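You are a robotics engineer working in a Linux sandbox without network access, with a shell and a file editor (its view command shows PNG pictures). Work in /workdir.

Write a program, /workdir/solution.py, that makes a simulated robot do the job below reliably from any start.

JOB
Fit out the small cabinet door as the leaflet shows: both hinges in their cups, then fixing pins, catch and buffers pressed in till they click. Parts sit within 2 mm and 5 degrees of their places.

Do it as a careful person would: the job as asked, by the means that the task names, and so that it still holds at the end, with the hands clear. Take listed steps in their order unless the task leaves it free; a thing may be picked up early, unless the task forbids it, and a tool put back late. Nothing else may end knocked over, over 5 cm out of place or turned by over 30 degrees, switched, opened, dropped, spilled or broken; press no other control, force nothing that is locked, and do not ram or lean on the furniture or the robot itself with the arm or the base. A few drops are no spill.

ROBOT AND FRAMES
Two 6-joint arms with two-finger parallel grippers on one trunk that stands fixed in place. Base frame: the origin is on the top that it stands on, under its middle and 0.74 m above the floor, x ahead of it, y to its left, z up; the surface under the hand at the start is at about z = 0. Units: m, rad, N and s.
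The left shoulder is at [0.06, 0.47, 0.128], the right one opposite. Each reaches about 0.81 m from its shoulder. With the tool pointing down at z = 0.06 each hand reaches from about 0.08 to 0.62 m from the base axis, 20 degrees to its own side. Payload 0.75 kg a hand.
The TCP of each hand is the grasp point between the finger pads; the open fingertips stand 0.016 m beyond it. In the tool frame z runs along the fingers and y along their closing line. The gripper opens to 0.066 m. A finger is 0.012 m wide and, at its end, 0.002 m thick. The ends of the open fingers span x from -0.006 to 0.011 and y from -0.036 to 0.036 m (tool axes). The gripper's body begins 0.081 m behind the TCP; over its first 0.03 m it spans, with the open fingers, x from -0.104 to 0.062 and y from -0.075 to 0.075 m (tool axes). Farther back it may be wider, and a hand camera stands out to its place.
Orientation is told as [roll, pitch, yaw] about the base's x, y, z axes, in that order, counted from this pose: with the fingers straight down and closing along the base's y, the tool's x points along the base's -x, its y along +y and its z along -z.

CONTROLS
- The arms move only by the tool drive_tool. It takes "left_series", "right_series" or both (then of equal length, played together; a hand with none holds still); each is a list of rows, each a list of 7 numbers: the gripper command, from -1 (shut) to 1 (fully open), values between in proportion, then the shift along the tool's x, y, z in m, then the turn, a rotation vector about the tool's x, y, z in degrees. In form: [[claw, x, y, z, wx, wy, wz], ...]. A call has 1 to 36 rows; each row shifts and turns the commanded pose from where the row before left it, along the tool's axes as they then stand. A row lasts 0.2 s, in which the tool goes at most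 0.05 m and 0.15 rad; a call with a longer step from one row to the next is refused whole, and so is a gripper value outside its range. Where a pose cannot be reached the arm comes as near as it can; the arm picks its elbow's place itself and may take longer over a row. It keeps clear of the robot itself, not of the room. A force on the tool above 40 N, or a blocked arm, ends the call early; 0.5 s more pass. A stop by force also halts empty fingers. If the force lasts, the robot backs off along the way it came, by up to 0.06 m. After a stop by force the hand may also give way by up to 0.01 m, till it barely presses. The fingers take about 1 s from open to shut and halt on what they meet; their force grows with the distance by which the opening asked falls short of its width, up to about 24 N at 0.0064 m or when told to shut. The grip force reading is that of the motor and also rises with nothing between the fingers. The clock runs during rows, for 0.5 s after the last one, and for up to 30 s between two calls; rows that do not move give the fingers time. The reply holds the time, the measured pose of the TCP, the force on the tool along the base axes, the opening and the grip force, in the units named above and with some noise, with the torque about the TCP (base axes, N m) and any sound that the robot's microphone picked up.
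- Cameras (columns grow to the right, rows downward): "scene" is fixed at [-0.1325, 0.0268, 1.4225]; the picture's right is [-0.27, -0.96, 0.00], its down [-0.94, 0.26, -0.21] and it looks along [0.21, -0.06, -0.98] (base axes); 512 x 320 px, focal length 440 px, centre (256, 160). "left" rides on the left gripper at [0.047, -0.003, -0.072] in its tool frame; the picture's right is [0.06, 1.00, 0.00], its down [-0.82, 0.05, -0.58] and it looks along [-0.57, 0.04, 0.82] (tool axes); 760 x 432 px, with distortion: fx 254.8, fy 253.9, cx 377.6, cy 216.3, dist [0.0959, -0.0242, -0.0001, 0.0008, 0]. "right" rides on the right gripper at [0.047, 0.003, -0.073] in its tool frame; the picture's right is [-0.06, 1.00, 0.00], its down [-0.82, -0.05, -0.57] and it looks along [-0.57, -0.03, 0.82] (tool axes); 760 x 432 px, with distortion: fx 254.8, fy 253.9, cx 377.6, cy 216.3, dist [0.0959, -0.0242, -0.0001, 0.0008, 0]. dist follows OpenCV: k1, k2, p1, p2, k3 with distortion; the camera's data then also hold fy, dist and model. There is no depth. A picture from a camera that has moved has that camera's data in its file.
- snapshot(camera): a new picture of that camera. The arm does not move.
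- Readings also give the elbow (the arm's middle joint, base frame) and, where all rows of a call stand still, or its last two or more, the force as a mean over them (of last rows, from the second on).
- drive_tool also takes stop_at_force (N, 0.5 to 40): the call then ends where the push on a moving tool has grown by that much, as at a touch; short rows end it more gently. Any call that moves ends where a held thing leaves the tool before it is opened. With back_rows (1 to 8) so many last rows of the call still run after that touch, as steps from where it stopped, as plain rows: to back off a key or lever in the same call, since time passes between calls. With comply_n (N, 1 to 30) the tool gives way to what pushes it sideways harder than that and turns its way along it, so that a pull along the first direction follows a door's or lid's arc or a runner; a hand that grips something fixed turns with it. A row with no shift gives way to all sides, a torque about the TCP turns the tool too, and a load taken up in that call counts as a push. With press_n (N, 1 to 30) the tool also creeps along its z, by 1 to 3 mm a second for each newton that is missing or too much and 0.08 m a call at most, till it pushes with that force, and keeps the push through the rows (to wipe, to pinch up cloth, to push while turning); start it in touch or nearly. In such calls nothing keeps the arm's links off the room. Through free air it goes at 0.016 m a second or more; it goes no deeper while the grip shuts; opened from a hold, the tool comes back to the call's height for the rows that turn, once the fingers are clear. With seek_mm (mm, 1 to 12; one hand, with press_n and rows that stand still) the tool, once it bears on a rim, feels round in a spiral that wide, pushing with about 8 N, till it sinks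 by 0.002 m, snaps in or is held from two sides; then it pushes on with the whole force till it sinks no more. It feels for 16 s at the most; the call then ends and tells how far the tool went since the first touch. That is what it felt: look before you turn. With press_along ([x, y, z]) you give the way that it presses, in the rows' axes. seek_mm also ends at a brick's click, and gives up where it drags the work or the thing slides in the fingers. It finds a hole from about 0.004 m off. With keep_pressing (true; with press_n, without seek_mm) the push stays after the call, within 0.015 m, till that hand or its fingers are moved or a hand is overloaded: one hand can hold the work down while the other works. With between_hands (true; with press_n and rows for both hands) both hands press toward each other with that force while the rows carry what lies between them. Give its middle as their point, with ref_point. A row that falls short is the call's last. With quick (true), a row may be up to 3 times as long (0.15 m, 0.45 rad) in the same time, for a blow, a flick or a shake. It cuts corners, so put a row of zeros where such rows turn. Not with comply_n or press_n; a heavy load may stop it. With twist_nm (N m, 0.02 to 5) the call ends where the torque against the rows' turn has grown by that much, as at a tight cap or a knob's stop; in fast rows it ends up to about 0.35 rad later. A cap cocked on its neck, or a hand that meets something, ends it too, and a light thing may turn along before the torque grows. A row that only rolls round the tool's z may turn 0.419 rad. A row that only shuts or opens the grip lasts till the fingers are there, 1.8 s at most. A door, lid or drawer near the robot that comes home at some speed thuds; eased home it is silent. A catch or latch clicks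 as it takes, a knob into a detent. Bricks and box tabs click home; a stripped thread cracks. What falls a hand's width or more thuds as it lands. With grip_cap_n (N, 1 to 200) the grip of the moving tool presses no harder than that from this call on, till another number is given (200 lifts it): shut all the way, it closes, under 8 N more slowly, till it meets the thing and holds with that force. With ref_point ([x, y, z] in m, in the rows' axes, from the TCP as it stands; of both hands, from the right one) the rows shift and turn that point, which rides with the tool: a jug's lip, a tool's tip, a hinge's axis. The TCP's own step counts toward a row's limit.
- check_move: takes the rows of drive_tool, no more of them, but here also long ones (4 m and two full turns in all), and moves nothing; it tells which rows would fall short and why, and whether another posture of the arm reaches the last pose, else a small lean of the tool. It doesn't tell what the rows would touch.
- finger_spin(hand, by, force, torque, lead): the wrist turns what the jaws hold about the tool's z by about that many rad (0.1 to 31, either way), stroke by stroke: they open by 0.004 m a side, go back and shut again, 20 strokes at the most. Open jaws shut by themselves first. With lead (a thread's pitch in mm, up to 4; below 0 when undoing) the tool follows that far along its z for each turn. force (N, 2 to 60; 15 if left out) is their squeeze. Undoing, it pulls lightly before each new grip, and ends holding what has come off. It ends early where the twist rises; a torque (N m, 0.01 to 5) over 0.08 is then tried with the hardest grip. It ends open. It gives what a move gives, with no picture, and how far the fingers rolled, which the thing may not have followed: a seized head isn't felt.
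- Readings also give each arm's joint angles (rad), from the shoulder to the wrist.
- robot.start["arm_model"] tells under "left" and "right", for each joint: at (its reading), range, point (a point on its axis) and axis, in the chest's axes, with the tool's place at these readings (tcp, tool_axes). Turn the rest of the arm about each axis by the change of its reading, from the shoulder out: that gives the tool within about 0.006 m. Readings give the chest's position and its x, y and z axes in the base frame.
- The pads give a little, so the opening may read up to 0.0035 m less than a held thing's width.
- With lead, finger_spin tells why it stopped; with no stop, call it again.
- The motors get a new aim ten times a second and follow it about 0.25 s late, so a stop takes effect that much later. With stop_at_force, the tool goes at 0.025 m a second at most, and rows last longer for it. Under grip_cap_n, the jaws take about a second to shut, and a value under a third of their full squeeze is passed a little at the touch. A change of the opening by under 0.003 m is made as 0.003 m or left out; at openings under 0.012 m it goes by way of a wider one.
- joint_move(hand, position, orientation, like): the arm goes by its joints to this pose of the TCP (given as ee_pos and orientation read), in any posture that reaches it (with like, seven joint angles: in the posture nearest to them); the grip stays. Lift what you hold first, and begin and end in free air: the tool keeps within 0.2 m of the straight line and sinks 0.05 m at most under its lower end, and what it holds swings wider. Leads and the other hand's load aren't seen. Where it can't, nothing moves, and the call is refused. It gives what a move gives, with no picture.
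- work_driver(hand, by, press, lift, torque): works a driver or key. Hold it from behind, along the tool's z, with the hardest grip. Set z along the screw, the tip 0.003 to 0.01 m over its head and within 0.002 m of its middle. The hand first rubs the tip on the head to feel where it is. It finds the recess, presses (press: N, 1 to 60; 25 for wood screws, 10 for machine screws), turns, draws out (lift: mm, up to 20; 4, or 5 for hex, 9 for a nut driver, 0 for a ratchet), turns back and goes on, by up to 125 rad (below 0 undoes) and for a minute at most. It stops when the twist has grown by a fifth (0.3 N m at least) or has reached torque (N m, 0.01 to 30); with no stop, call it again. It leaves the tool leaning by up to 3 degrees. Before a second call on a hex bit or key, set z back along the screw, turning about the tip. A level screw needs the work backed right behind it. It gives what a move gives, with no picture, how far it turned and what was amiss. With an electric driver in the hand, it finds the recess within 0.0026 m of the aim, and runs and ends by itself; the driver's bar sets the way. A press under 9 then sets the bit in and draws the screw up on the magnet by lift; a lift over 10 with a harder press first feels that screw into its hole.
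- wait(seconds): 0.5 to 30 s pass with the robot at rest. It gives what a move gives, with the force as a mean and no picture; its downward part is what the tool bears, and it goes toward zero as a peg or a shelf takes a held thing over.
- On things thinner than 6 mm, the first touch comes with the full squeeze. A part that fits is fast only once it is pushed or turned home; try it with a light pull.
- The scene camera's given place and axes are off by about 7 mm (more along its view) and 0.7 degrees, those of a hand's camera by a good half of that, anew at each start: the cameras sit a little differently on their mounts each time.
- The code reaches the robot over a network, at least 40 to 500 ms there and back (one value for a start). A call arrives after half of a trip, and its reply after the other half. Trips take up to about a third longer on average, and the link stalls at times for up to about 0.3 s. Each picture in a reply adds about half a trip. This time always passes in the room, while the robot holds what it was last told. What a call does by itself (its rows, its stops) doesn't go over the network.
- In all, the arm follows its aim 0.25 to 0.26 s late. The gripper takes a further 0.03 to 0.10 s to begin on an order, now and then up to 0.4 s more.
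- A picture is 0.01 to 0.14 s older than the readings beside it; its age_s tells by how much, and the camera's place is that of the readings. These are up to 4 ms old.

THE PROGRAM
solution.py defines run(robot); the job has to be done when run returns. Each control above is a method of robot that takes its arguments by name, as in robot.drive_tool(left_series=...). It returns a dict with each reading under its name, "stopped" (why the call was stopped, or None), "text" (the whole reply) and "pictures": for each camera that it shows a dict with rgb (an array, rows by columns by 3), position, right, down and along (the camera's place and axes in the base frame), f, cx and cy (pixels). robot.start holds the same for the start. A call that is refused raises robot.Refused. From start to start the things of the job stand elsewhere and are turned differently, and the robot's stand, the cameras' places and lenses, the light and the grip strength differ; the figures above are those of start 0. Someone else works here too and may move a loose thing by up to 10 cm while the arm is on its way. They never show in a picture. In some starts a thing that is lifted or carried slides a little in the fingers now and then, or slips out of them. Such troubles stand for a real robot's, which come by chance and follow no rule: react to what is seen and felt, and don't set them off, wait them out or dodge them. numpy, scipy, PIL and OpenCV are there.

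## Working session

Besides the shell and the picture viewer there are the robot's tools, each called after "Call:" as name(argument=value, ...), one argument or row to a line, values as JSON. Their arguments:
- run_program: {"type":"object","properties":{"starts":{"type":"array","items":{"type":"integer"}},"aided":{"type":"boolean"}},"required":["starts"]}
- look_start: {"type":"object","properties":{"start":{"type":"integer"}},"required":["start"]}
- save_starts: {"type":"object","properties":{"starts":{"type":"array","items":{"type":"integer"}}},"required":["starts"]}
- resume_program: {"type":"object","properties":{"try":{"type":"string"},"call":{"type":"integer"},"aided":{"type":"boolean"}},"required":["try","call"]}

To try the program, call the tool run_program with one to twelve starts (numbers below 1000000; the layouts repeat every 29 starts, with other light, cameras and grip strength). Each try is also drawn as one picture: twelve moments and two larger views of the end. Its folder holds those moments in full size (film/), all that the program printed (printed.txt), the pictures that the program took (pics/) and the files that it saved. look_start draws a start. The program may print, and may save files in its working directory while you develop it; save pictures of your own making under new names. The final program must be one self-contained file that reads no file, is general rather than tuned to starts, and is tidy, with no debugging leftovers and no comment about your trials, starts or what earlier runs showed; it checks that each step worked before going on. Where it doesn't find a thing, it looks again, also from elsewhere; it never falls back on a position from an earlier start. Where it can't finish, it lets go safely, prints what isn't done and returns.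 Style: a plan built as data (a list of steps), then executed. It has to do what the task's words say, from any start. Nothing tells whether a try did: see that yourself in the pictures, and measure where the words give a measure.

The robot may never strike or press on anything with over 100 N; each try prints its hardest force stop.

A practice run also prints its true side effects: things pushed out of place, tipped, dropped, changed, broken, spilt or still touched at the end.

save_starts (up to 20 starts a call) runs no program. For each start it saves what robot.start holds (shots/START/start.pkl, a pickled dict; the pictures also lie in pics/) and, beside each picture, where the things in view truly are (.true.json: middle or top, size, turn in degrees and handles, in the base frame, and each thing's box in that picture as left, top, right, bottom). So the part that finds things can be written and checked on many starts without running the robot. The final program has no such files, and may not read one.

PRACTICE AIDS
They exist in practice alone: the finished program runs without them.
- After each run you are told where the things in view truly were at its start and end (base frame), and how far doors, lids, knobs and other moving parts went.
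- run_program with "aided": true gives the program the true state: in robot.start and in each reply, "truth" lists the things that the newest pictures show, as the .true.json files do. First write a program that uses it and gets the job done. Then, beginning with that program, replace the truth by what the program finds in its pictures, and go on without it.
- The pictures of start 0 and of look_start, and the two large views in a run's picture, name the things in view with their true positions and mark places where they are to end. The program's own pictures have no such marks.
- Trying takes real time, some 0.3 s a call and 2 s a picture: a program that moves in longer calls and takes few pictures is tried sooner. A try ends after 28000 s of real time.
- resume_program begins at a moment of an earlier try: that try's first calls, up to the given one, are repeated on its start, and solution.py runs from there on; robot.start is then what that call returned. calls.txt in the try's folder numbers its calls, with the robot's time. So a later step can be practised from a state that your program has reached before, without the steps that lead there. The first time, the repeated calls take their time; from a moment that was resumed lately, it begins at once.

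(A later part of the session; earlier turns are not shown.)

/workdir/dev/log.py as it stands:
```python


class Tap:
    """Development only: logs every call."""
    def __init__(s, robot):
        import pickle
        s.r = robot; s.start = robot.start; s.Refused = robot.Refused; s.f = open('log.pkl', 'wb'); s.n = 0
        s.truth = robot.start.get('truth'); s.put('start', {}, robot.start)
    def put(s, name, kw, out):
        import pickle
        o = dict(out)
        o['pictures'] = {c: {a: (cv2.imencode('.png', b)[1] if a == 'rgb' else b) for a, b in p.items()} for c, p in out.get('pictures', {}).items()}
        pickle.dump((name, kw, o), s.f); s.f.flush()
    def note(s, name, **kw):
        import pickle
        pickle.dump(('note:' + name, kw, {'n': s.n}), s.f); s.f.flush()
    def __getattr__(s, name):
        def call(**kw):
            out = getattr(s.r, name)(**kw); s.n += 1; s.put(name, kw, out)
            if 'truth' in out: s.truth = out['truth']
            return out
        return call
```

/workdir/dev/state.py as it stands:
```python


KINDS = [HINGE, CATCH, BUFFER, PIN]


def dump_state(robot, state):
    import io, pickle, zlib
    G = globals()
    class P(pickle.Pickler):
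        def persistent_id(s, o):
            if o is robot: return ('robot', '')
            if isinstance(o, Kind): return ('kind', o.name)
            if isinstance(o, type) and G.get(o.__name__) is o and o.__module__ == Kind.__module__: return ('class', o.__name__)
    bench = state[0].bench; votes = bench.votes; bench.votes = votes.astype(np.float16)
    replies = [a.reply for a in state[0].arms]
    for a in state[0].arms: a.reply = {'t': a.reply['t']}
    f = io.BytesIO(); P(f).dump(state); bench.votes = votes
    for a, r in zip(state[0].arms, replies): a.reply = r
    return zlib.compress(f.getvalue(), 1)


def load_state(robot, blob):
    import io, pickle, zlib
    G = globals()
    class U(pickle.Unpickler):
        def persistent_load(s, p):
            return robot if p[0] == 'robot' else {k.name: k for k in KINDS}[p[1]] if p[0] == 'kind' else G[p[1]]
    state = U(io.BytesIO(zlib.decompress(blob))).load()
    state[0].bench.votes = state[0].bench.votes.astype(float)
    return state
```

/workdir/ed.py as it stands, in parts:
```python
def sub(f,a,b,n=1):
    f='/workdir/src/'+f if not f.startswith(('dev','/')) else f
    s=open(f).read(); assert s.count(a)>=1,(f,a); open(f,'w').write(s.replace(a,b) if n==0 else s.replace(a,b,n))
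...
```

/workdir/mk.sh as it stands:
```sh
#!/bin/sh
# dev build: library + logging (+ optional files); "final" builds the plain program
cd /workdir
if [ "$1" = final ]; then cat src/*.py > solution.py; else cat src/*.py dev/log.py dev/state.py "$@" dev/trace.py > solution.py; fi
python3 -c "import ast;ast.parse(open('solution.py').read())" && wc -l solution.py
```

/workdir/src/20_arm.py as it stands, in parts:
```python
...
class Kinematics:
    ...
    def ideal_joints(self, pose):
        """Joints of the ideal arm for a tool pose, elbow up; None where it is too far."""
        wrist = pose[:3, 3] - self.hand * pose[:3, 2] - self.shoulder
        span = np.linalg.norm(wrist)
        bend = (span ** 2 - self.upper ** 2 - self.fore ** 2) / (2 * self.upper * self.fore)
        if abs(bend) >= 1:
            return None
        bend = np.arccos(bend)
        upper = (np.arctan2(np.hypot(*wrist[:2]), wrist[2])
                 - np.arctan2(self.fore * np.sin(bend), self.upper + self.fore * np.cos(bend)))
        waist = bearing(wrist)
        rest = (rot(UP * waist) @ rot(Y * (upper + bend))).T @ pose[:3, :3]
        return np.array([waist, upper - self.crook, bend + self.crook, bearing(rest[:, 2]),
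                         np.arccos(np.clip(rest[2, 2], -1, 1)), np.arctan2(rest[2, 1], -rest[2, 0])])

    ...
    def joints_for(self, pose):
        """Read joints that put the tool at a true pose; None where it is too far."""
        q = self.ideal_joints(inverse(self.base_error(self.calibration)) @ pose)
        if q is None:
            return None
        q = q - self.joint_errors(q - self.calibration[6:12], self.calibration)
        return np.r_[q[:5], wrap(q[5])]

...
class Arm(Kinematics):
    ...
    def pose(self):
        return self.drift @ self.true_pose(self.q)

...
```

```bash
cd /workdir && python3 - <<'E'
from ed import *
f='20_arm.py'
sub(f,'''"""Joints of the ideal arm for a tool pose, elbow up; None where it is too far."""''','''"""Joints of the ideal arm for a tool pose, elbow up; at full stretch where it is too far."""''')
sub(f,'''        bend = (span ** 2 - self.upper ** 2 - self.fore ** 2) / (2 * self.upper * self.fore)
        if abs(bend) >= 1:
            return None
        bend = np.arccos(bend)
''','''        bend = np.arccos(np.clip((span ** 2 - self.upper ** 2 - self.fore ** 2) / (2 * self.upper * self.fore), -1, 1))
''')
sub(f,'''"""Read joints that put the tool at a true pose; None where it is too far."""''','''"""Read joints that put the tool at a true pose."""''')
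sub(f,'''        if q is None:
            return None
''','')
sub(f,'''        if q is None:
            return -1.0
''','')
E
grep -n "None" src/20_arm.py src/60_bench.py src/70_plan.py src/80_eyes.py | cut -c1-160; python3 an34.py | tail -7
```

```text
src/20_arm.py:75:    def true_pose(self, q, calibration=None):
src/20_arm.py:76:        calibration = self.calibration if calibration is None else calibration
src/20_arm.py:99:        self.held = None                # the part in its fingers, in the tool's axes
src/20_arm.py:100:        self.grasp = None               # that part's pose when the fingers closed
src/20_arm.py:126:    def mount(self, calibration=None):
src/20_arm.py:128:        calibration = self.calibration if calibration is None else calibration
src/20_arm.py:250:                change = -np.linalg.lstsq(slope * chosen, error, rcond=None)[0] * chosen
src/60_bench.py:118:        aside = np.linalg.norm(points[:, None, :2] - self.posts[:, :2], axis=2) - self.posts[:, 2]
src/60_bench.py:144:        point = np.r_[place[:2], 0.004][None]
src/60_bench.py:147:    def clearance(self, arm, q, width, held=None, ignore=()):
src/70_plan.py:60:    def routes(self, arm, goal, width, held=None):
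src/70_plan.py:66:        line = arm.q + shares[:, None] * (goal - arm.q)
src/70_plan.py:70:            path = line + arch[:, None] * detour
src/70_plan.py:144:        options = [(0, None)]
src/80_eyes.py:22:        self.bench = self.planner = None
src/80_eyes.py:30:        if self.bench is None:
src/80_eyes.py:39:    def move(self, arm, tool, opening=None, then=None):
src/80_eyes.py:41:        opening = arm.opening if opening is None else opening
src/80_eyes.py:42:        goals = [arm.joints_for(pose) for pose in (tool, tool if then is None else then)]
src/80_eyes.py:65:            return then is None or not arm.objections(goals[1:])[0]
src/80_eyes.py:68:    def travel(self, arm, tool, opening=None, then=None):
src/80_eyes.py:77:        door = None
src/80_eyes.py:93:            if door is not None:
src/80_eyes.py:96:            goal = next((q for q in nearer if arm.slack(q) > 0.02), None)
src/80_eyes.py:97:            if pose not in poses or goal is None:
src/80_eyes.py:107:                door = seen if door is None else door
src/80_eyes.py:143:    def look_at(self, place, distance, wish, arms=None):
src/80_eyes.py:147:        return None
src/80_eyes.py:181:    def close_view(self, place, distance, unlike=None, arms=None):
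src/80_eyes.py:185:            if unlike is None:
src/80_eyes.py:205:            seen = min((other for other in found if other.kind is kind), default=None,
src/80_eyes.py:212:            if seen is None and distance > 0.2:
src/80_eyes.py:230:        if flat is not None:
start8 [1.01 1.01 0.98] [ 0.01  0.01 -0.02] [1.03 0.99 0.98] [-0.01 -0.    0.01]
[[   0.06    0.12 2916.      0.29    0.01    0.21    0.2     0.22]
 [   0.07    0.12   45.      0.29    0.01    0.21    0.2     0.2 ]
 [   0.07    0.08   42.      0.35    0.03    0.21    0.2    -0.01]
 [   0.07    0.07    9.      0.4     0.47    0.2     0.19    0.65]
 [   0.07    0.14 2919.      0.29    0.01    0.21    0.2     0.19]]
[ 0.06  0.07  0.    0.25 -0.48  0.2   0.19 -0.25] [     1.        1.05 290019.        0.4       0.47      0.35      0.21      0.65]
```

```bash
cd /workdir && ./mk.sh && cp -r src /tmp/src_017
```

```text
2046 solution.py
```

Call:
run_program(
  starts=[44,290000,290015,40,48,2918,47,2912,32,30,2906,39],
  aided=true,
)

```text
start 44: the program ran to its end; ended at 1261 s after 877 calls; force stops 0; side effects: none; picture: runs/020_start44/film.png
truly, at the start (base frame, m): pin-on hinge middle [0.446, 0.291, 0.015], turned -76.0 degrees; fixing pin middle [0.266, -0.464, 0.006], turned 42.0 degrees; fixing pin middle [0.366, -0.393, 0.006], turned 100.0 degrees; door buffer middle [0.414, -0.356, 0.008], turned 31.0 degrees; door buffer middle [0.192, -0.009, 0.008], turned -136.0 degrees; press-in catch middle [0.418, -0.29, 0.008], turned 97.0 degrees; small cabinet door middle [0.33, -0.025, 0.009], turned -90.0 degrees; fittings box leaflet middle [0.558, 0.82, 0.133], turned -90.0 degrees
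truly, at the end (base frame, m): pin-on hinge middle [0.431, 0.065, 0.022], turned -90.0 degrees; pin-on hinge middle [0.431, -0.116, 0.022], turned -91.0 degrees; fixing pin middle [0.401, 0.039, 0.019], turned -114.0 degrees; fixing pin middle [0.401, -0.089, 0.019], turned 121.0 degrees; fixing pin middle [0.401, 0.091, 0.019], turned 55.0 degrees; fixing pin middle [0.401, -0.141, 0.019], turned -111.0 degrees; door buffer middle [0.241, -0.155, 0.019], turned -74.0 degrees; door buffer middle [0.242, 0.105, 0.019], turned 60.0 degrees; press-in catch middle [0.248, -0.025, 0.021], turned -90.0 degrees; small cabinet door middle [0.33, -0.025, 0.009], turned -90.0 degrees
The door is fitted out.

start 290000: the program ran to its end; ended at 1275 s after 864 calls; force stops 0; side effects: none; picture: runs/020_start290000/film.png
truly, at the start (base frame, m): pin-on hinge middle [0.099, 0.229, 0.015], turned 80.0 degrees; pin-on hinge middle [0.344, 0.371, 0.015], turned -127.0 degrees; fixing pin middle [0.37, -0.393, 0.006], turned -56.0 degrees; fixing pin middle [0.283, -0.409, 0.006], turned -5.0 degrees; door buffer middle [0.374, -0.156, 0.008], turned 129.0 degrees; press-in catch middle [0.139, -0.1, 0.014], turned -159.0 degrees; small cabinet door middle [0.28, 0.025, 0.009], turned -90.0 degrees; cabinet door leaflet middle [0.563, 0.046, 0.133], turned -87.0 degrees
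truly, at the end (base frame, m): pin-on hinge middle [0.381, -0.065, 0.022], turned -91.0 degrees; pin-on hinge middle [0.381, 0.115, 0.021], turned -91.0 degrees; fixing pin middle [0.352, 0.141, 0.02], turned 75.0 degrees; fixing pin middle [0.351, -0.091, 0.019], turned -92.0 degrees; fixing pin middle [0.351, -0.039, 0.019], turned 86.0 degrees; door buffer middle [0.192, -0.104, 0.019], turned -46.0 degrees; door buffer middle [0.192, 0.156, 0.019], turned 119.0 degrees; press-in catch middle [0.198, 0.026, 0.021], turned -89.0 degrees; small cabinet door middle [0.28, 0.026, 0.009], turned -90.0 degrees
The door is fitted out.

start 290015: the program ran to its end; ended at 1254 s after 891 calls; force stops 0; side effects: none; picture: runs/020_start290015/film.png
truly, at the start (base frame, m): pin-on hinge middle [0.446, 0.291, 0.015], turned -76.0 degrees; pin-on hinge middle [0.23, 0.444, 0.013], turned 57.0 degrees; fixing pin middle [0.374, -0.236, 0.006], turned -31.0 degrees; fixing pin middle [0.366, -0.393, 0.006], turned 100.0 degrees; door buffer middle [0.414, -0.356, 0.008], turned 31.0 degrees; press-in catch middle [0.418, -0.29, 0.008], turned 97.0 degrees; fittings box leaflet middle [0.558, 0.82, 0.133], turned -90.0 degrees
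truly, at the end (base frame, m): pin-on hinge middle [0.431, 0.066, 0.022], turned -90.0 degrees; pin-on hinge middle [0.432, -0.114, 0.022], turned -90.0 degrees; fixing pin middle [0.401, 0.04, 0.019], turned -150.0 degrees; fixing pin middle [0.402, -0.14, 0.019], turned -75.0 degrees; fixing pin middle [0.401, 0.092, 0.02], turned 4.0 degrees; fixing pin middle [0.402, -0.088, 0.019], turned -137.0 degrees; door buffer middle [0.242, -0.155, 0.019], turned -60.0 degrees; door buffer middle [0.242, 0.105, 0.019], turned 179.0 degrees; press-in catch middle [0.248, -0.025, 0.021], turned -90.0 degrees; small cabinet door middle [0.33, -0.025, 0.009], turned -90.0 degrees
The door is fitted out.

start 40: the program ran to its end; ended at 1374 s after 963 calls; force stops 0; side effects: none; picture: runs/020_start40/film.png
truly, at the start (base frame, m): pin-on hinge middle [0.233, 0.358, 0.015], turned -57.0 degrees; pin-on hinge middle [0.109, 0.13, 0.015], turned 172.0 degrees; fixing pin middle [0.38, -0.204, 0.006], turned 35.0 degrees; fixing pin middle [0.429, -0.294, 0.006], turned -70.0 degrees; fixing pin middle [0.376, -0.347, 0.006], turned 175.0 degrees; fixing pin middle [0.378, -0.312, 0.006], turned -162.0 degrees; door buffer middle [0.276, -0.453, 0.007], turned 0.0 degrees; press-in catch middle [0.204, -0.421, 0.008], turned 88.0 degrees; small cabinet door middle [0.33, -0.025, 0.009], turned -90.0 degrees; cabinet door leaflet middle [0.584, -0.088, 0.133], turned -82.0 degrees; fittings box leaflet middle [0.559, 0.82, 0.133], turned -90.0 degrees
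truly, at the end (base frame, m): pin-on hinge middle [0.431, 0.065, 0.022], turned -90.0 degrees; pin-on hinge middle [0.431, -0.116, 0.021], turned -90.0 degrees; fixing pin middle [0.402, 0.091, 0.019], turned 134.0 degrees; fixing pin middle [0.402, -0.09, 0.019], turned 167.0 degrees; fixing pin middle [0.402, -0.141, 0.019], turned -100.0 degrees; fixing pin middle [0.402, 0.039, 0.019], turned -149.0 degrees; door buffer middle [0.242, -0.156, 0.019], turned 77.0 degrees; door buffer middle [0.242, 0.104, 0.019], turned -82.0 degrees; press-in catch middle [0.248, -0.026, 0.021], turned -89.0 degrees; small cabinet door middle [0.33, -0.025, 0.009], turned -90.0 degrees; cabinet door leaflet middle [0.584, -0.088, 0.133], turned -82.0 degrees
hinge 1: the hinge slipped out of the fingers
hinge 1: the left arm was stopped on its way
the hinge slipped out of the fingers
hinge 2: the right arm was stopped on its way
the hinge slipped out of the fingers
hinge 2: the hinge has moved
The door is fitted out.

start 48: the program ran to its end; ended at 1441 s after 922 calls; force stops 0; side effects: none; picture: runs/020_start48/film.png
truly, at the start (base frame, m): pin-on hinge middle [0.281, 0.274, 0.013], turned -42.0 degrees; pin-on hinge middle [0.104, 0.246, 0.015], turned 51.0 degrees; fixing pin middle [0.386, -0.176, 0.006], turned 18.0 degrees; fixing pin middle [0.336, -0.215, 0.006], turned -59.0 degrees; door buffer middle [0.261, -0.16, 0.008], turned -36.0 degrees; door buffer middle [0.155, -0.361, 0.008], turned -105.0 degrees; press-in catch middle [0.128, -0.248, 0.008], turned -99.0 degrees
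truly, at the end (base frame, m): pin-on hinge middle [0.381, -0.065, 0.022], turned -90.0 degrees; pin-on hinge middle [0.382, 0.116, 0.021], turned -90.0 degrees; fixing pin middle [0.352, -0.091, 0.019], turned -105.0 degrees; fixing pin middle [0.352, 0.089, 0.019], turned -119.0 degrees; fixing pin middle [0.352, -0.039, 0.019], turned -149.0 degrees; door buffer middle [0.193, 0.156, 0.019], turned -75.0 degrees; door buffer middle [0.192, -0.104, 0.019], turned -75.0 degrees; press-in catch middle [0.198, 0.026, 0.021], turned -90.0 degrees; small cabinet door middle [0.28, 0.025, 0.009], turned -90.0 degrees
The door is fitted out.

start 2918: the program ran to its end; ended at 1406 s after 911 calls; force stops 0; side effects: none; picture: runs/020_start2918/film.png
truly, at the start (base frame, m): pin-on hinge middle [0.145, 0.232, 0.015], turned -88.0 degrees; pin-on hinge middle [0.364, 0.278, 0.015], turned 18.0 degrees; fixing pin middle [0.156, 0.012, 0.006], turned 50.0 degrees; fixing pin middle [0.376, -0.178, 0.006], turned -96.0 degrees; fixing pin middle [0.41, -0.19, 0.006], turned 109.0 degrees; fixing pin middle [0.133, -0.328, 0.006], turned 23.0 degrees; door buffer middle [0.302, -0.386, 0.008], turned -142.0 degrees; door buffer middle [0.361, -0.326, 0.008], turned 66.0 degrees; press-in catch middle [0.267, -0.17, 0.008], turned -34.0 degrees; small cabinet door middle [0.33, 0.025, 0.009], turned -90.0 degrees; cabinet door leaflet middle [0.555, 0.111, 0.133], turned -90.0 degrees
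truly, at the end (base frame, m): pin-on hinge middle [0.431, -0.066, 0.022], turned -90.0 degrees; pin-on hinge middle [0.431, 0.114, 0.022], turned -90.0 degrees; fixing pin middle [0.402, -0.04, 0.019], turned 151.0 degrees; fixing pin middle [0.402, -0.092, 0.02], turned -107.0 degrees; fixing pin middle [0.402, 0.088, 0.019], turned -137.0 degrees; door buffer middle [0.242, -0.106, 0.019], turned 60.0 degrees; press-in catch middle [0.248, 0.024, 0.021], turned -90.0 degrees; cabinet door leaflet middle [0.556, 0.111, 0.133], turned -90.0 degrees; small cabinet door middle [0.33, 0.024, 0.009], turned -90.0 degrees
hinge 2: the hinge has moved
The door is fitted out.

start 47: the program ran to its end; ended at 1884 s after 1065 calls; force stops 0; side effects: fitout buffer1 is still touched; picture: runs/020_start47/film.png
truly, at the start (base frame, m): pin-on hinge middle [0.145, 0.232, 0.015], turned -88.0 degrees; pin-on hinge middle [0.364, 0.278, 0.015], turned 18.0 degrees; fixing pin middle [0.376, -0.178, 0.006], turned -96.0 degrees; fixing pin middle [0.41, -0.19, 0.006], turned 109.0 degrees; door buffer middle [0.302, -0.386, 0.008], turned -142.0 degrees; door buffer middle [0.361, -0.326, 0.008], turned 66.0 degrees; press-in catch middle [0.267, -0.17, 0.008], turned -34.0 degrees; small cabinet door middle [0.33, 0.025, 0.009], turned -90.0 degrees; cabinet door leaflet middle [0.555, 0.111, 0.133], turned -90.0 degrees
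truly, at the end (base frame, m): pin-on hinge middle [0.431, -0.065, 0.022], turned -91.0 degrees; pin-on hinge middle [0.432, 0.114, 0.021], turned -90.0 degrees; fixing pin middle [0.402, 0.141, 0.019], turned -170.0 degrees; fixing pin middle [0.401, -0.039, 0.019], turned 135.0 degrees; fixing pin middle [0.401, -0.091, 0.019], turned -102.0 degrees; fixing pin middle [0.402, 0.089, 0.02], turned -91.0 degrees; door buffer middle [0.242, 0.155, 0.019], turned 95.0 degrees; door buffer middle [0.292, -0.363, 0.204], turned 84.0 degrees; press-in catch middle [0.248, 0.025, 0.021], turned -90.0 degrees; cabinet door leaflet middle [0.556, 0.111, 0.133], turned -90.0 degrees; small cabinet door middle [0.33, 0.025, 0.009], turned -90.0 degrees
fixing pin 1: the pin has not gone home
buffer 2: the buffer does not stand in its hole
buffer 2: the buffer is not where it was seen
buffer 2: the buffer is not where it was seen
buffer 2: the buffer is not where it was seen
buffer 2: the buffer is not where it was seen
buffer 2: the buffer is not where it was seen
buffer 2: the buffer is not where it was seen
buffer 2: the buffer is not where it was seen
buffer 2: the buffer is not where it was seen
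Not done: buffer 2

start 2912: the program ran to its end; ended at 1249 s after 901 calls; force stops 0; side effects: none; picture: runs/020_start2912/film.png
truly, at the start (base frame, m): pin-on hinge middle [0.076, 0.234, 0.015], turned -130.0 degrees; pin-on hinge middle [0.276, 0.278, 0.013], turned -56.0 degrees; fixing pin middle [0.353, -0.306, 0.006], turned -154.0 degrees; door buffer middle [0.248, -0.403, 0.008], turned 37.0 degrees; press-in catch middle [0.137, -0.216, 0.008], turned 27.0 degrees; fittings box leaflet middle [0.508, 0.87, 0.133], turned -90.0 degrees
truly, at the end (base frame, m): pin-on hinge middle [0.381, 0.114, 0.021], turned -91.0 degrees; pin-on hinge middle [0.381, -0.065, 0.022], turned -90.0 degrees; fixing pin middle [0.351, -0.091, 0.02], turned -45.0 degrees; fixing pin middle [0.351, -0.039, 0.019], turned 88.0 degrees; door buffer middle [0.192, -0.106, 0.019], turned 44.0 degrees; press-in catch middle [0.198, 0.025, 0.021], turned -90.0 degrees; small cabinet door middle [0.28, 0.025, 0.009], turned -90.0 degrees
The door is fitted out.

start 32: the program ran to its end; ended at 1334 s after 855 calls; force stops 0; side effects: none; picture: runs/020_start32/film.png
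truly, at the start (base frame, m): pin-on hinge middle [0.28, 0.403, 0.015], turned -176.0 degrees; pin-on hinge middle [0.064, 0.145, 0.015], turned 39.0 degrees; fixing pin middle [0.295, -0.274, 0.006], turned -42.0 degrees; fixing pin middle [0.086, -0.024, 0.006], turned 13.0 degrees; door buffer middle [0.417, -0.24, 0.008], turned -11.0 degrees; door buffer middle [0.406, -0.292, 0.008], turned -20.0 degrees; press-in catch middle [0.163, -0.316, 0.008], turned -42.0 degrees; small cabinet door middle [0.33, -0.025, 0.009], turned -90.0 degrees; cabinet door leaflet middle [0.569, 0.079, 0.133], turned -91.0 degrees
truly, at the end (base frame, m): pin-on hinge middle [0.431, 0.065, 0.022], turned -90.0 degrees; pin-on hinge middle [0.431, -0.115, 0.022], turned -90.0 degrees; fixing pin middle [0.401, -0.141, 0.02], turned -104.0 degrees; fixing pin middle [0.401, 0.039, 0.019], turned -117.0 degrees; fixing pin middle [0.401, -0.089, 0.019], turned 131.0 degrees; fixing pin middle [0.401, 0.091, 0.019], turned -135.0 degrees; door buffer middle [0.242, 0.105, 0.019], turned -75.0 degrees; door buffer middle [0.242, -0.155, 0.019], turned -40.0 degrees; press-in catch middle [0.248, -0.025, 0.021], turned -90.0 degrees; small cabinet door middle [0.33, -0.025, 0.009], turned -90.0 degrees; cabinet door leaflet middle [0.569, 0.079, 0.133], turned -91.0 degrees
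buffer 1: the buffer is not where it was seen
The door is fitted out.

start 30: the program ran to its end; ended at 1265 s after 876 calls; force stops 0; side effects: none; picture: runs/020_start30/film.png
truly, at the start (base frame, m): pin-on hinge middle [0.181, 0.23, 0.015], turned 0.0 degrees; pin-on hinge middle [0.305, 0.244, 0.015], turned -118.0 degrees; fixing pin middle [0.354, -0.337, 0.006], turned 114.0 degrees; press-in catch middle [0.107, -0.164, 0.008], turned -69.0 degrees; cabinet door leaflet middle [0.544, 0.131, 0.133], turned -82.0 degrees
truly, at the end (base frame, m): pin-on hinge middle [0.381, -0.064, 0.022], turned -90.0 degrees; pin-on hinge middle [0.38, 0.116, 0.021], turned -91.0 degrees; fixing pin middle [0.351, -0.091, 0.019], turned -82.0 degrees; fixing pin middle [0.351, -0.038, 0.019], turned 10.0 degrees; door buffer middle [0.191, 0.156, 0.019], turned 62.0 degrees; press-in catch middle [0.197, 0.026, 0.021], turned -90.0 degrees; cabinet door leaflet middle [0.544, 0.131, 0.133], turned -82.0 degrees; small cabinet door middle [0.279, 0.026, 0.009], turned -90.0 degrees
fixing pin 1: the pin has moved
The door is fitted out.

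start 2906: the program ran to its end; ended at 1699 s after 1077 calls; force stops 0; side effects: none; picture: runs/020_start2906/film.png
truly, at the start (base frame, m): pin-on hinge middle [0.26, 0.289, 0.013], turned -9.0 degrees; pin-on hinge middle [0.241, 0.453, 0.015], turned -144.0 degrees; fixing pin middle [0.068, -0.133, 0.006], turned 110.0 degrees; fixing pin middle [0.343, -0.292, 0.006], turned 11.0 degrees; fixing pin middle [0.112, -0.029, 0.006], turned -77.0 degrees; door buffer middle [0.128, -0.229, 0.008], turned -19.0 degrees; door buffer middle [0.232, -0.387, 0.008], turned 24.0 degrees; press-in catch middle [0.337, -0.403, 0.008], turned 39.0 degrees; cabinet door leaflet middle [0.539, -0.033, 0.133], turned -88.0 degrees; small cabinet door middle [0.28, 0.025, 0.009], turned -90.0 degrees; fittings box leaflet middle [0.508, 0.87, 0.133], turned -90.0 degrees
truly, at the end (base frame, m): pin-on hinge middle [0.382, -0.065, 0.022], turned -90.0 degrees; pin-on hinge middle [0.382, 0.116, 0.022], turned -90.0 degrees; fixing pin middle [0.151, -0.116, 0.006], turned 158.0 degrees; fixing pin middle [0.352, -0.091, 0.019], turned -103.0 degrees; door buffer middle [0.128, -0.229, 0.008], turned -19.0 degrees; door buffer middle [0.232, -0.387, 0.008], turned 24.0 degrees; press-in catch middle [0.337, -0.403, 0.008], turned 39.0 degrees; small cabinet door middle [0.281, 0.025, 0.009], turned -90.0 degrees
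hinge 2: the left arm was stopped on its way
the hinge slipped out of the fingers
hinge 2: the hinge slipped out of the fingers
fixing pin 3: the pin has moved
fixing pin 4: no hand gets at the pin
fixing pin 4: no hand gets at the pin
fixing pin 4: no hand gets at the pin
fixing pin 4: no hand gets at the pin
fixing pin 4: the pin is not where it was seen
fixing pin 4: no hand gets at the pin
fixing pin 4: no hand gets at the pin
fixing pin 4: no hand gets at the pin
fixing pin 4: no hand gets at the pin
Not done: fixing pin 4, catch, buffer 1, buffer 2

start 39: the program ran to its end; ended at 1249 s after 857 calls; force stops 0; side effects: none; picture: runs/020_start39/film.png
truly, at the start (base frame, m): pin-on hinge middle [0.373, 0.217, 0.015], turned 29.0 degrees; pin-on hinge middle [0.41, 0.355, 0.015], turned -22.0 degrees; fixing pin middle [0.361, -0.378, 0.006], turned -85.0 degrees; fixing pin middle [0.073, -0.071, 0.006], turned -97.0 degrees; fixing pin middle [0.402, -0.351, 0.006], turned 1.0 degrees; door buffer middle [0.186, -0.112, 0.008], turned -21.0 degrees; press-in catch middle [0.205, -0.322, 0.008], turned -54.0 degrees; small cabinet door middle [0.33, -0.025, 0.009], turned -90.0 degrees; cabinet door leaflet middle [0.574, 0.086, 0.133], turned -90.0 degrees
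truly, at the end (base frame, m): pin-on hinge middle [0.432, 0.065, 0.021], turned -90.0 degrees; pin-on hinge middle [0.432, -0.115, 0.022], turned -91.0 degrees; fixing pin middle [0.402, 0.039, 0.019], turned 149.0 degrees; fixing pin middle [0.402, -0.089, 0.019], turned 121.0 degrees; fixing pin middle [0.402, 0.091, 0.02], turned 17.0 degrees; fixing pin middle [0.402, -0.141, 0.02], turned -19.0 degrees; door buffer middle [0.243, -0.155, 0.019], turned -45.0 degrees; door buffer middle [0.243, 0.105, 0.019], turned -90.0 degrees; press-in catch middle [0.249, -0.025, 0.021], turned -90.0 degrees; cabinet door leaflet middle [0.574, 0.086, 0.133], turned -90.0 degrees; small cabinet door middle [0.331, -0.025, 0.009], turned -90.0 degrees
The door is fitted out.
```

```bash
cd /workdir && wc -l src/*.py && cat runs/020_start47/printed.txt | tail -40
```

```text
  109 src/10_geometry.py
  317 src/20_arm.py
  140 src/30_view.py
  103 src/40_door.py
  315 src/50_parts.py
  167 src/60_bench.py
  164 src/70_plan.py
  236 src/80_eyes.py
  325 src/90_work.py
 1876 total
fixing pin 1: the pin has not gone home
buffer 2: the buffer does not stand in its hole
buffer 2: the buffer is not where it was seen
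buffer 2: the buffer is not where it was seen
buffer 2: the buffer is not where it was seen
buffer 2: the buffer is not where it was seen
buffer 2: the buffer is not where it was seen
buffer 2: the buffer is not where it was seen
buffer 2: the buffer is not where it was seen
buffer 2: the buffer is not where it was seen
Not done: buffer 2
```

```bash
cd /workdir && cat src/90_work.py
```

```text
# ---------------------------------------------------------------- the work

FINGERTIP = np.array([3, 0, 16]) * MM
FLANGE_MIDDLE = np.array([-11, 0, 2.5]) * MM
HARDEST_PUSH = 35
ATTEMPTS = 9


@dataclass(eq=False)
class Step:
    name: str
    kind: Kind
    seat: np.ndarray        # in the door's axes
    force: float            # how hard it is pushed at first, N
    through: "Step" = None  # the hinge that a pin goes through
    part: Part = None       # what has been set into its hole
    heard: int = 0          # the clicks that had been heard before that
    presses: int = 0
    attempts: int = 0
    done: bool = False


def make_plan():
    """The leaflet's steps, in its order."""
    hinges = [Step(f"hinge {n + 1}", HINGE, frame(cup), 7) for n, cup in enumerate(CUPS)]
    pins = [Step(f"fixing pin {n + 1}", PIN, frame(hole + UP * 0.0025), 26, hinges[n // 2])
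            for n, hole in enumerate(PIN_HOLES)]
    catch = Step("catch", CATCH, frame(np.mean(CATCH_HOLES, axis=0)), 32)
    buffers = [Step(f"buffer {n + 1}", BUFFER, frame(hole), 28) for n, hole in enumerate(BUFFER_HOLES)]
    return [*hinges, *pins, catch, *buffers]


class Hands(Eyes):
    """Takes parts up and puts them down."""

    def __init__(self, robot):
        super().__init__(robot)
        self.snags = []         # places at which a part could not be taken

    def snags_at(self, part):
        return sum(np.linalg.norm(place - part.place) < 0.015 for place in self.snags)

    def lower(self, arm, goal, pace=0.004, firm=5.0, within=0.001):
        """Go down to a pose with care, unless something bears the hand; gives how far over it that has ended."""
        for _ in range(4):
            arm.slide(goal, pace, stop_at_force=22)
            self.check_grip(arm)
            if arm.pose[2, 3] - goal[2, 3] < within or arm.force[2] > firm:
                break
        return arm.pose[2, 3] - goal[2, 3]

    def rise(self, arm, height=0.03):
        goal = shifted(arm.pose, UP * height)
        arm.slide(goal, 0.008)
        if goal[2, 3] - arm.pose[2, 3] > 0.006:
            arm.slide(goal)
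        self.check_grip(arm)

    def check_grip(self, arm):
        """Where the held part has gone from the fingers, it is to be looked for under them."""
        if arm.held and arm.width < 0.002:
            kind, place, arm.held = arm.held.kind, arm.pose[:3, 3] * [1, 1, 0], None
            self.bench.loose.append(Part(kind, kind.lying(place + UP * self.bench.level(place), 0), 1.0))
            raise Trouble(f"the {kind.name} slipped out of the fingers")

    def pick(self, part, holds):
        """Take a part in the first of the holds that an arm gets to; gives that arm."""
        skipped = 3 * self.snags_at(part) % max(len(holds), 1)
        self.snags.append(part.place)
        for hold in (holds[skipped:] + holds[:skipped])[:50]:
            if self.travel(hold.arm, shifted(hold.tool(part), UP * HOVER), hold.opening, hold.tool(part)):
                break
        else:
            raise Trouble(f"no hand gets at the {part.kind.name}")
        arm = hold.arm
        doubt = leeway(1, 0.7, 1, 3) if self.bench.level(part.place) else leeway(2.5, 1, 2, 5)
        seen = fit_part([self.look(arm)], part.kind, part.pose, doubt, 8)
        if seen.match < 0.3:
            raise Trouble(f"the {part.kind.name} has moved")
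        part.pose = seen.pose
        tool = hold.tool(part)
        for pause, stop, within in ((HOVER - 0.006, 0.004, 1.0 * MM), (0.003, 0.0, 0.8 * MM)):
            arm.settle(shifted(tool, UP * pause), within=within, tries=3)
            if self.lower(arm, shifted(tool, UP * stop), within=0.0015) > 0.0025:
                raise Trouble(f"something keeps the fingers from the {part.kind.name}")
        if arm.force[2] > 5:
            arm.slide(shifted(arm.pose, UP * 0.0008))
        if not arm.open_to(0):
            arm.open_to(0)
        if not -0.004 < arm.width - hold.grip.width * MM < 0.002:
            raise Trouble(f"the fingers did not close on the {part.kind.name} as they should")
        arm.held = hold.held(part)
        arm.held.pose = arm.grasp = shifted(arm.held.pose, (inverse(arm.pose) @ tool)[:3, 3] * [1, 0, 1])
        self.bench.forget(part)
        self.snags = [place for place in self.snags if np.linalg.norm(place - part.place) > 0.03]
        self.rise(arm)
        return arm

    def look_in_hand(self, arm):
        """See where the hand is over the door, and how the part sits in its fingers, in which it may have slid."""
        self.check_grip(arm)
        view, kind = self.look(arm), arm.held.kind
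        tool = view.pose @ inverse(view.mount)
        doubt = np.kron(np.eye(2), tool[:3, :3]) @ np.diag([2 * MM, 0.8 * MM, 2 * MM, 1 * DEG, 3 * DEG, 1 * DEG])
        seen = fit_part([view], kind, tool @ arm.grasp, doubt, 8)
        if seen.match < 0.2:
            slides = [nudged(tool, np.r_[-UP * drop, tool[:3, 1] * turn * DEG]) @ arm.grasp
                      for drop in (0, 0.003, 0.006) for turn in (0, -12, 12)]
            slid = best_first([fit_part([view], kind, pose, doubt, 8) for pose in slides])[0]
            if slid.match > 0.32:
                seen, arm.grasp = slid, inverse(tool) @ slid.pose
        if seen.match > 0.25:
            arm.held.pose = inverse(tool) @ seen.pose
        return seen.match

    def let_go(self, arm):
        """Open a little; gives the part as it was left."""
        arm.ease_off()
        part = Part(arm.held.kind, arm.pose @ arm.held.pose, 1.0)
        arm.held = None
        arm.open_to(arm.width + 0.001 + 2 * RELEASE_GAP)
        return part

    def touch_down(self, arm, tool):
        """Lower the held part from a pose onto what is under it; gives how far over the level face it rests."""
        part = Part(arm.held.kind, tool @ arm.held.pose)
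        tool = shifted(tool, UP * (self.bench.level(part.place) - part.bottom))
        if self.lower(arm, tool) < 0.001 or arm.force[2] < 5:
            self.lower(arm, shifted(tool, -UP * 0.004), 0.002, firm=4)
        return arm.pose[2, 3] - tool[2, 3]

    def lay_down(self, arm, spots):
        """Lay the held part on the door, in the best of the spots that the arm gets to and finds free."""
        for last in (False, False, True):
            for _, spot in self.planner.placings(arm, arm.held, arm.width, spots)[:12]:
                tool = spot @ inverse(arm.held.pose)
                if self.travel(arm, shifted(tool, UP * HOVER), then=tool):
                    break
            else:
                raise Trouble(f"the {arm.held.kind.name} cannot be laid on the door")
            self.look_in_hand(arm)
            if self.touch_down(arm, tool) < 0.006 or last:
                break
            self.rise(arm)
            spots = [(score, other) for score, other in spots if np.linalg.norm((other - spot)[:2, 3]) > 0.035]
        return self.leave(arm)

    def leave(self, arm):
        part = self.let_go(arm)
        self.bench.loose.append(part)
        self.rise(arm)
        return part

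    def recover(self):
        """Get each hand empty and out of the way."""
        def back_off(arm):
            if not arm.held and arm.opening == 0 and arm.width > 0.002:
                arm.open_to(arm.width + 2 * RELEASE_GAP)
            if arm.pose[2, 3] < 0.07:
                self.rise(arm)

        def lay_aside(arm):
            if arm.held:
                self.lay_down(arm, self.planner.spots(arm.held, []))

        def set_down(arm):
            if arm.held:
                self.touch_down(arm, arm.pose)
                self.leave(arm)

        for remedy, arm in itertools.product((self.check_grip, back_off, lay_aside, set_down, self.park), self.arms):
            try:
                remedy(arm)
            except Trouble as trouble:
                print(trouble)


class Fitter(Hands):
    """Carries out the steps."""

    @property
    def clicks(self):
        return sum(arm.clicks for arm in self.arms)

    def find(self, kind):
        """A loose part of this kind: one that is on the door already, else the clearest."""
        if not any(part.kind is kind and self.snags_at(part) < 3 for part in self.bench.loose):
            self.survey()
        parts = [part for part in self.bench.loose if part.kind is kind]
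        if not parts:
            raise Trouble(f"no loose {kind.name} is to be seen")
        return self.inspect(max(parts, key=lambda part: part.match + (self.bench.level(part.place) > 0)
                                - 0.2 * self.snags_at(part)))

    def stage(self, part, fitting_holds):
        """Move a part onto the door, turned so that a hand can take it to fit it."""
        spots = self.planner.spots(part, fitting_holds)
        options = [(0, None)]
        for score, hold in self.planner.fetchings(part)[:80]:
            handy = 0.3
            if score > max(option[0] for option in options):
                ways = self.planner.placings(hold.arm, hold.held(part), hold.grip.width * MM, spots, [part])
                handy = min(ways[0][0], 1) ** 0.5 if ways else 0
            options.append((score * handy, hold))
        return self.lay_down(self.pick(part, [hold for _, hold in ranked(options)]), spots)

    def insert(self, arm, seat):
        """Set the held part into its hole as far as it goes freely, and let go."""
        kind = arm.held.kind

        def tool(height):
            return shifted(goal, UP * height) @ inverse(arm.held.pose)

        for _, goal in self.planner.seatings(arm, arm.held, seat, arm.width)[:8]:
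            if self.travel(arm, tool(kind.depth + 0.012), then=tool(0)):
                break
        else:
            raise Trouble(f"the {kind.name} cannot be brought to its place")
        for attempt in range(6):
            aim = 0.0013 * heading(attempt * np.pi / 2) * (attempt > 1)
            for height in (0.004, 0.003):
                self.look_in_hand(arm)
                arm.settle(shifted(tool(kind.depth + height), aim), carry(arm.held.pose, -UP * kind.depth))
            end = max(kind.proud, stop_height(tool(0), goal))
            if all(self.lower(arm, shifted(tool(height), aim), 0.002, firm=9, within=0.0015) < 0.003
                   for height in (max(end, kind.depth - 0.006), end)):
                return replace(self.let_go(arm), pose=goal)
            arm.slide(tool(kind.depth + 0.006), 0.004)
        raise Trouble(f"the {kind.name} does not find its hole")

    def set_in(self, step):
        """Find a part for the step, lay it right for the hand if need be, and set it into its hole."""
        seat = self.bench.door @ step.seat
        part = self.find(step.kind)
        holds = self.planner.fitting_holds(part, seat)
        for _ in range(3):
            if ways := self.planner.direct_holds(part, holds):
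                arm = self.pick(part, [hold for _, hold in ways])
                step.heard, step.presses = self.clicks, 0
                step.part = self.insert(arm, seat)
                self.bench.fitted.append(step.part)
                return self.rise(arm)
            part = self.inspect(self.stage(part, holds))
        raise Trouble(f"the {step.kind.name} does not come to lie right")

    def press(self, part, force):
        """Push a part home with the shut fingertips; gives how far it still stands out."""
        top = carry(part.pose, FLANGE_MIDDLE if part.kind is HINGE else UP * part.kind.top)
        for _, arm, tool in self.planner.pressings(top + UP * part.kind.proud)[:12]:
            if self.travel(arm, shifted(tool, UP * 0.025), 0.0, tool):
                break
        else:
            raise Trouble(f"no hand gets over the {part.kind.name}")
        self.look(arm)
        arm.slide(shifted(tool, UP * 0.009))
        self.look(arm)
        for _ in range(3):
            if arm.settle(shifted(tool, UP * 0.005), FINGERTIP) < 0.0013:
                break
        clicks = arm.clicks
        self.lower(arm, shifted(tool, -UP * 0.001), 0.002, within=0.003)
        fingertip = carry(inverse(tool), top + UP * part.kind.proud)
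        reached = arm.push(fingertip, force if arm.clicks == clicks else 0)
        self.rise(arm)
        return reached[2] - top[2]

    def check(self, step):
        """Look, if need be twice, whether a part stands in its hole; if not, it counts as loose again."""
        part, view = step.part, None
        for _ in range(2):
            view = self.close_view(part.place, 0.125 + 1.2 * part.kind.radius, unlike=view)
            seen = fit_part([view], part.kind, shifted(part.pose, UP * part.kind.proud), leeway(1.5, 1, 2, 3), 6)
            off = twist_between(part.pose, seen.pose)
            askew = part.kind is HINGE and abs(off[5]) > 4 * DEG
            if seen.match > 0.35 and np.linalg.norm(off[:2]) < 0.003 and not askew:
                return
        self.bench.forget(part)
        self.bench.loose.append(replace(seen, match=1.0))
        step.part, step.done = None, False
        raise Trouble(f"the {part.kind.name} does not stand in its hole")

    def fit(self, step, plan):
        """Carry out one step, or what is left of it."""
        if step.part is None:
            if step.through and not any(other.done and other.through is step.through for other in plan):
                self.check(step.through)
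            self.set_in(step)
        growth = 1 if step.kind is HINGE else 4
        left = self.press(step.part, min(step.force + growth * step.presses, HARDEST_PUSH))
        step.presses += 1
        if step.kind is HINGE or self.clicks == step.heard:
            self.check(step)
            if left > 0.003 or step.kind is not HINGE and (step.presses < 4 or left > 0.0015):
                raise Trouble(f"the {step.kind.name} has not gone home")
            if step.kind is not HINGE:
                print(f"{step.name}: it is as deep as it should be, but no click was heard")
        step.done = True

    def work_through(self, plan):
        """Do the first step that is still open, over and over, till all are done or one has failed too often."""
        for _ in range(ATTEMPTS * len(plan)):
            step = next((step for step in plan if not step.done), None)
            if step is None or step.attempts == ATTEMPTS:
                return
            step.attempts += 1
            try:
                self.fit(step, plan)
            except Trouble as trouble:
                print(f"{step.name}: {trouble}")
                self.recover()


def run(robot):
    fitter, plan = Fitter(robot), make_plan()
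    try:
        fitter.calibrate()
        fitter.survey()
        fitter.work_through(plan)
    except Trouble as trouble:
        print(trouble)
    fitter.recover()
    undone = [step.name for step in plan if not step.done]
    print("Not done: " + ", ".join(undone) if undone else "The door is fitted out.")
```

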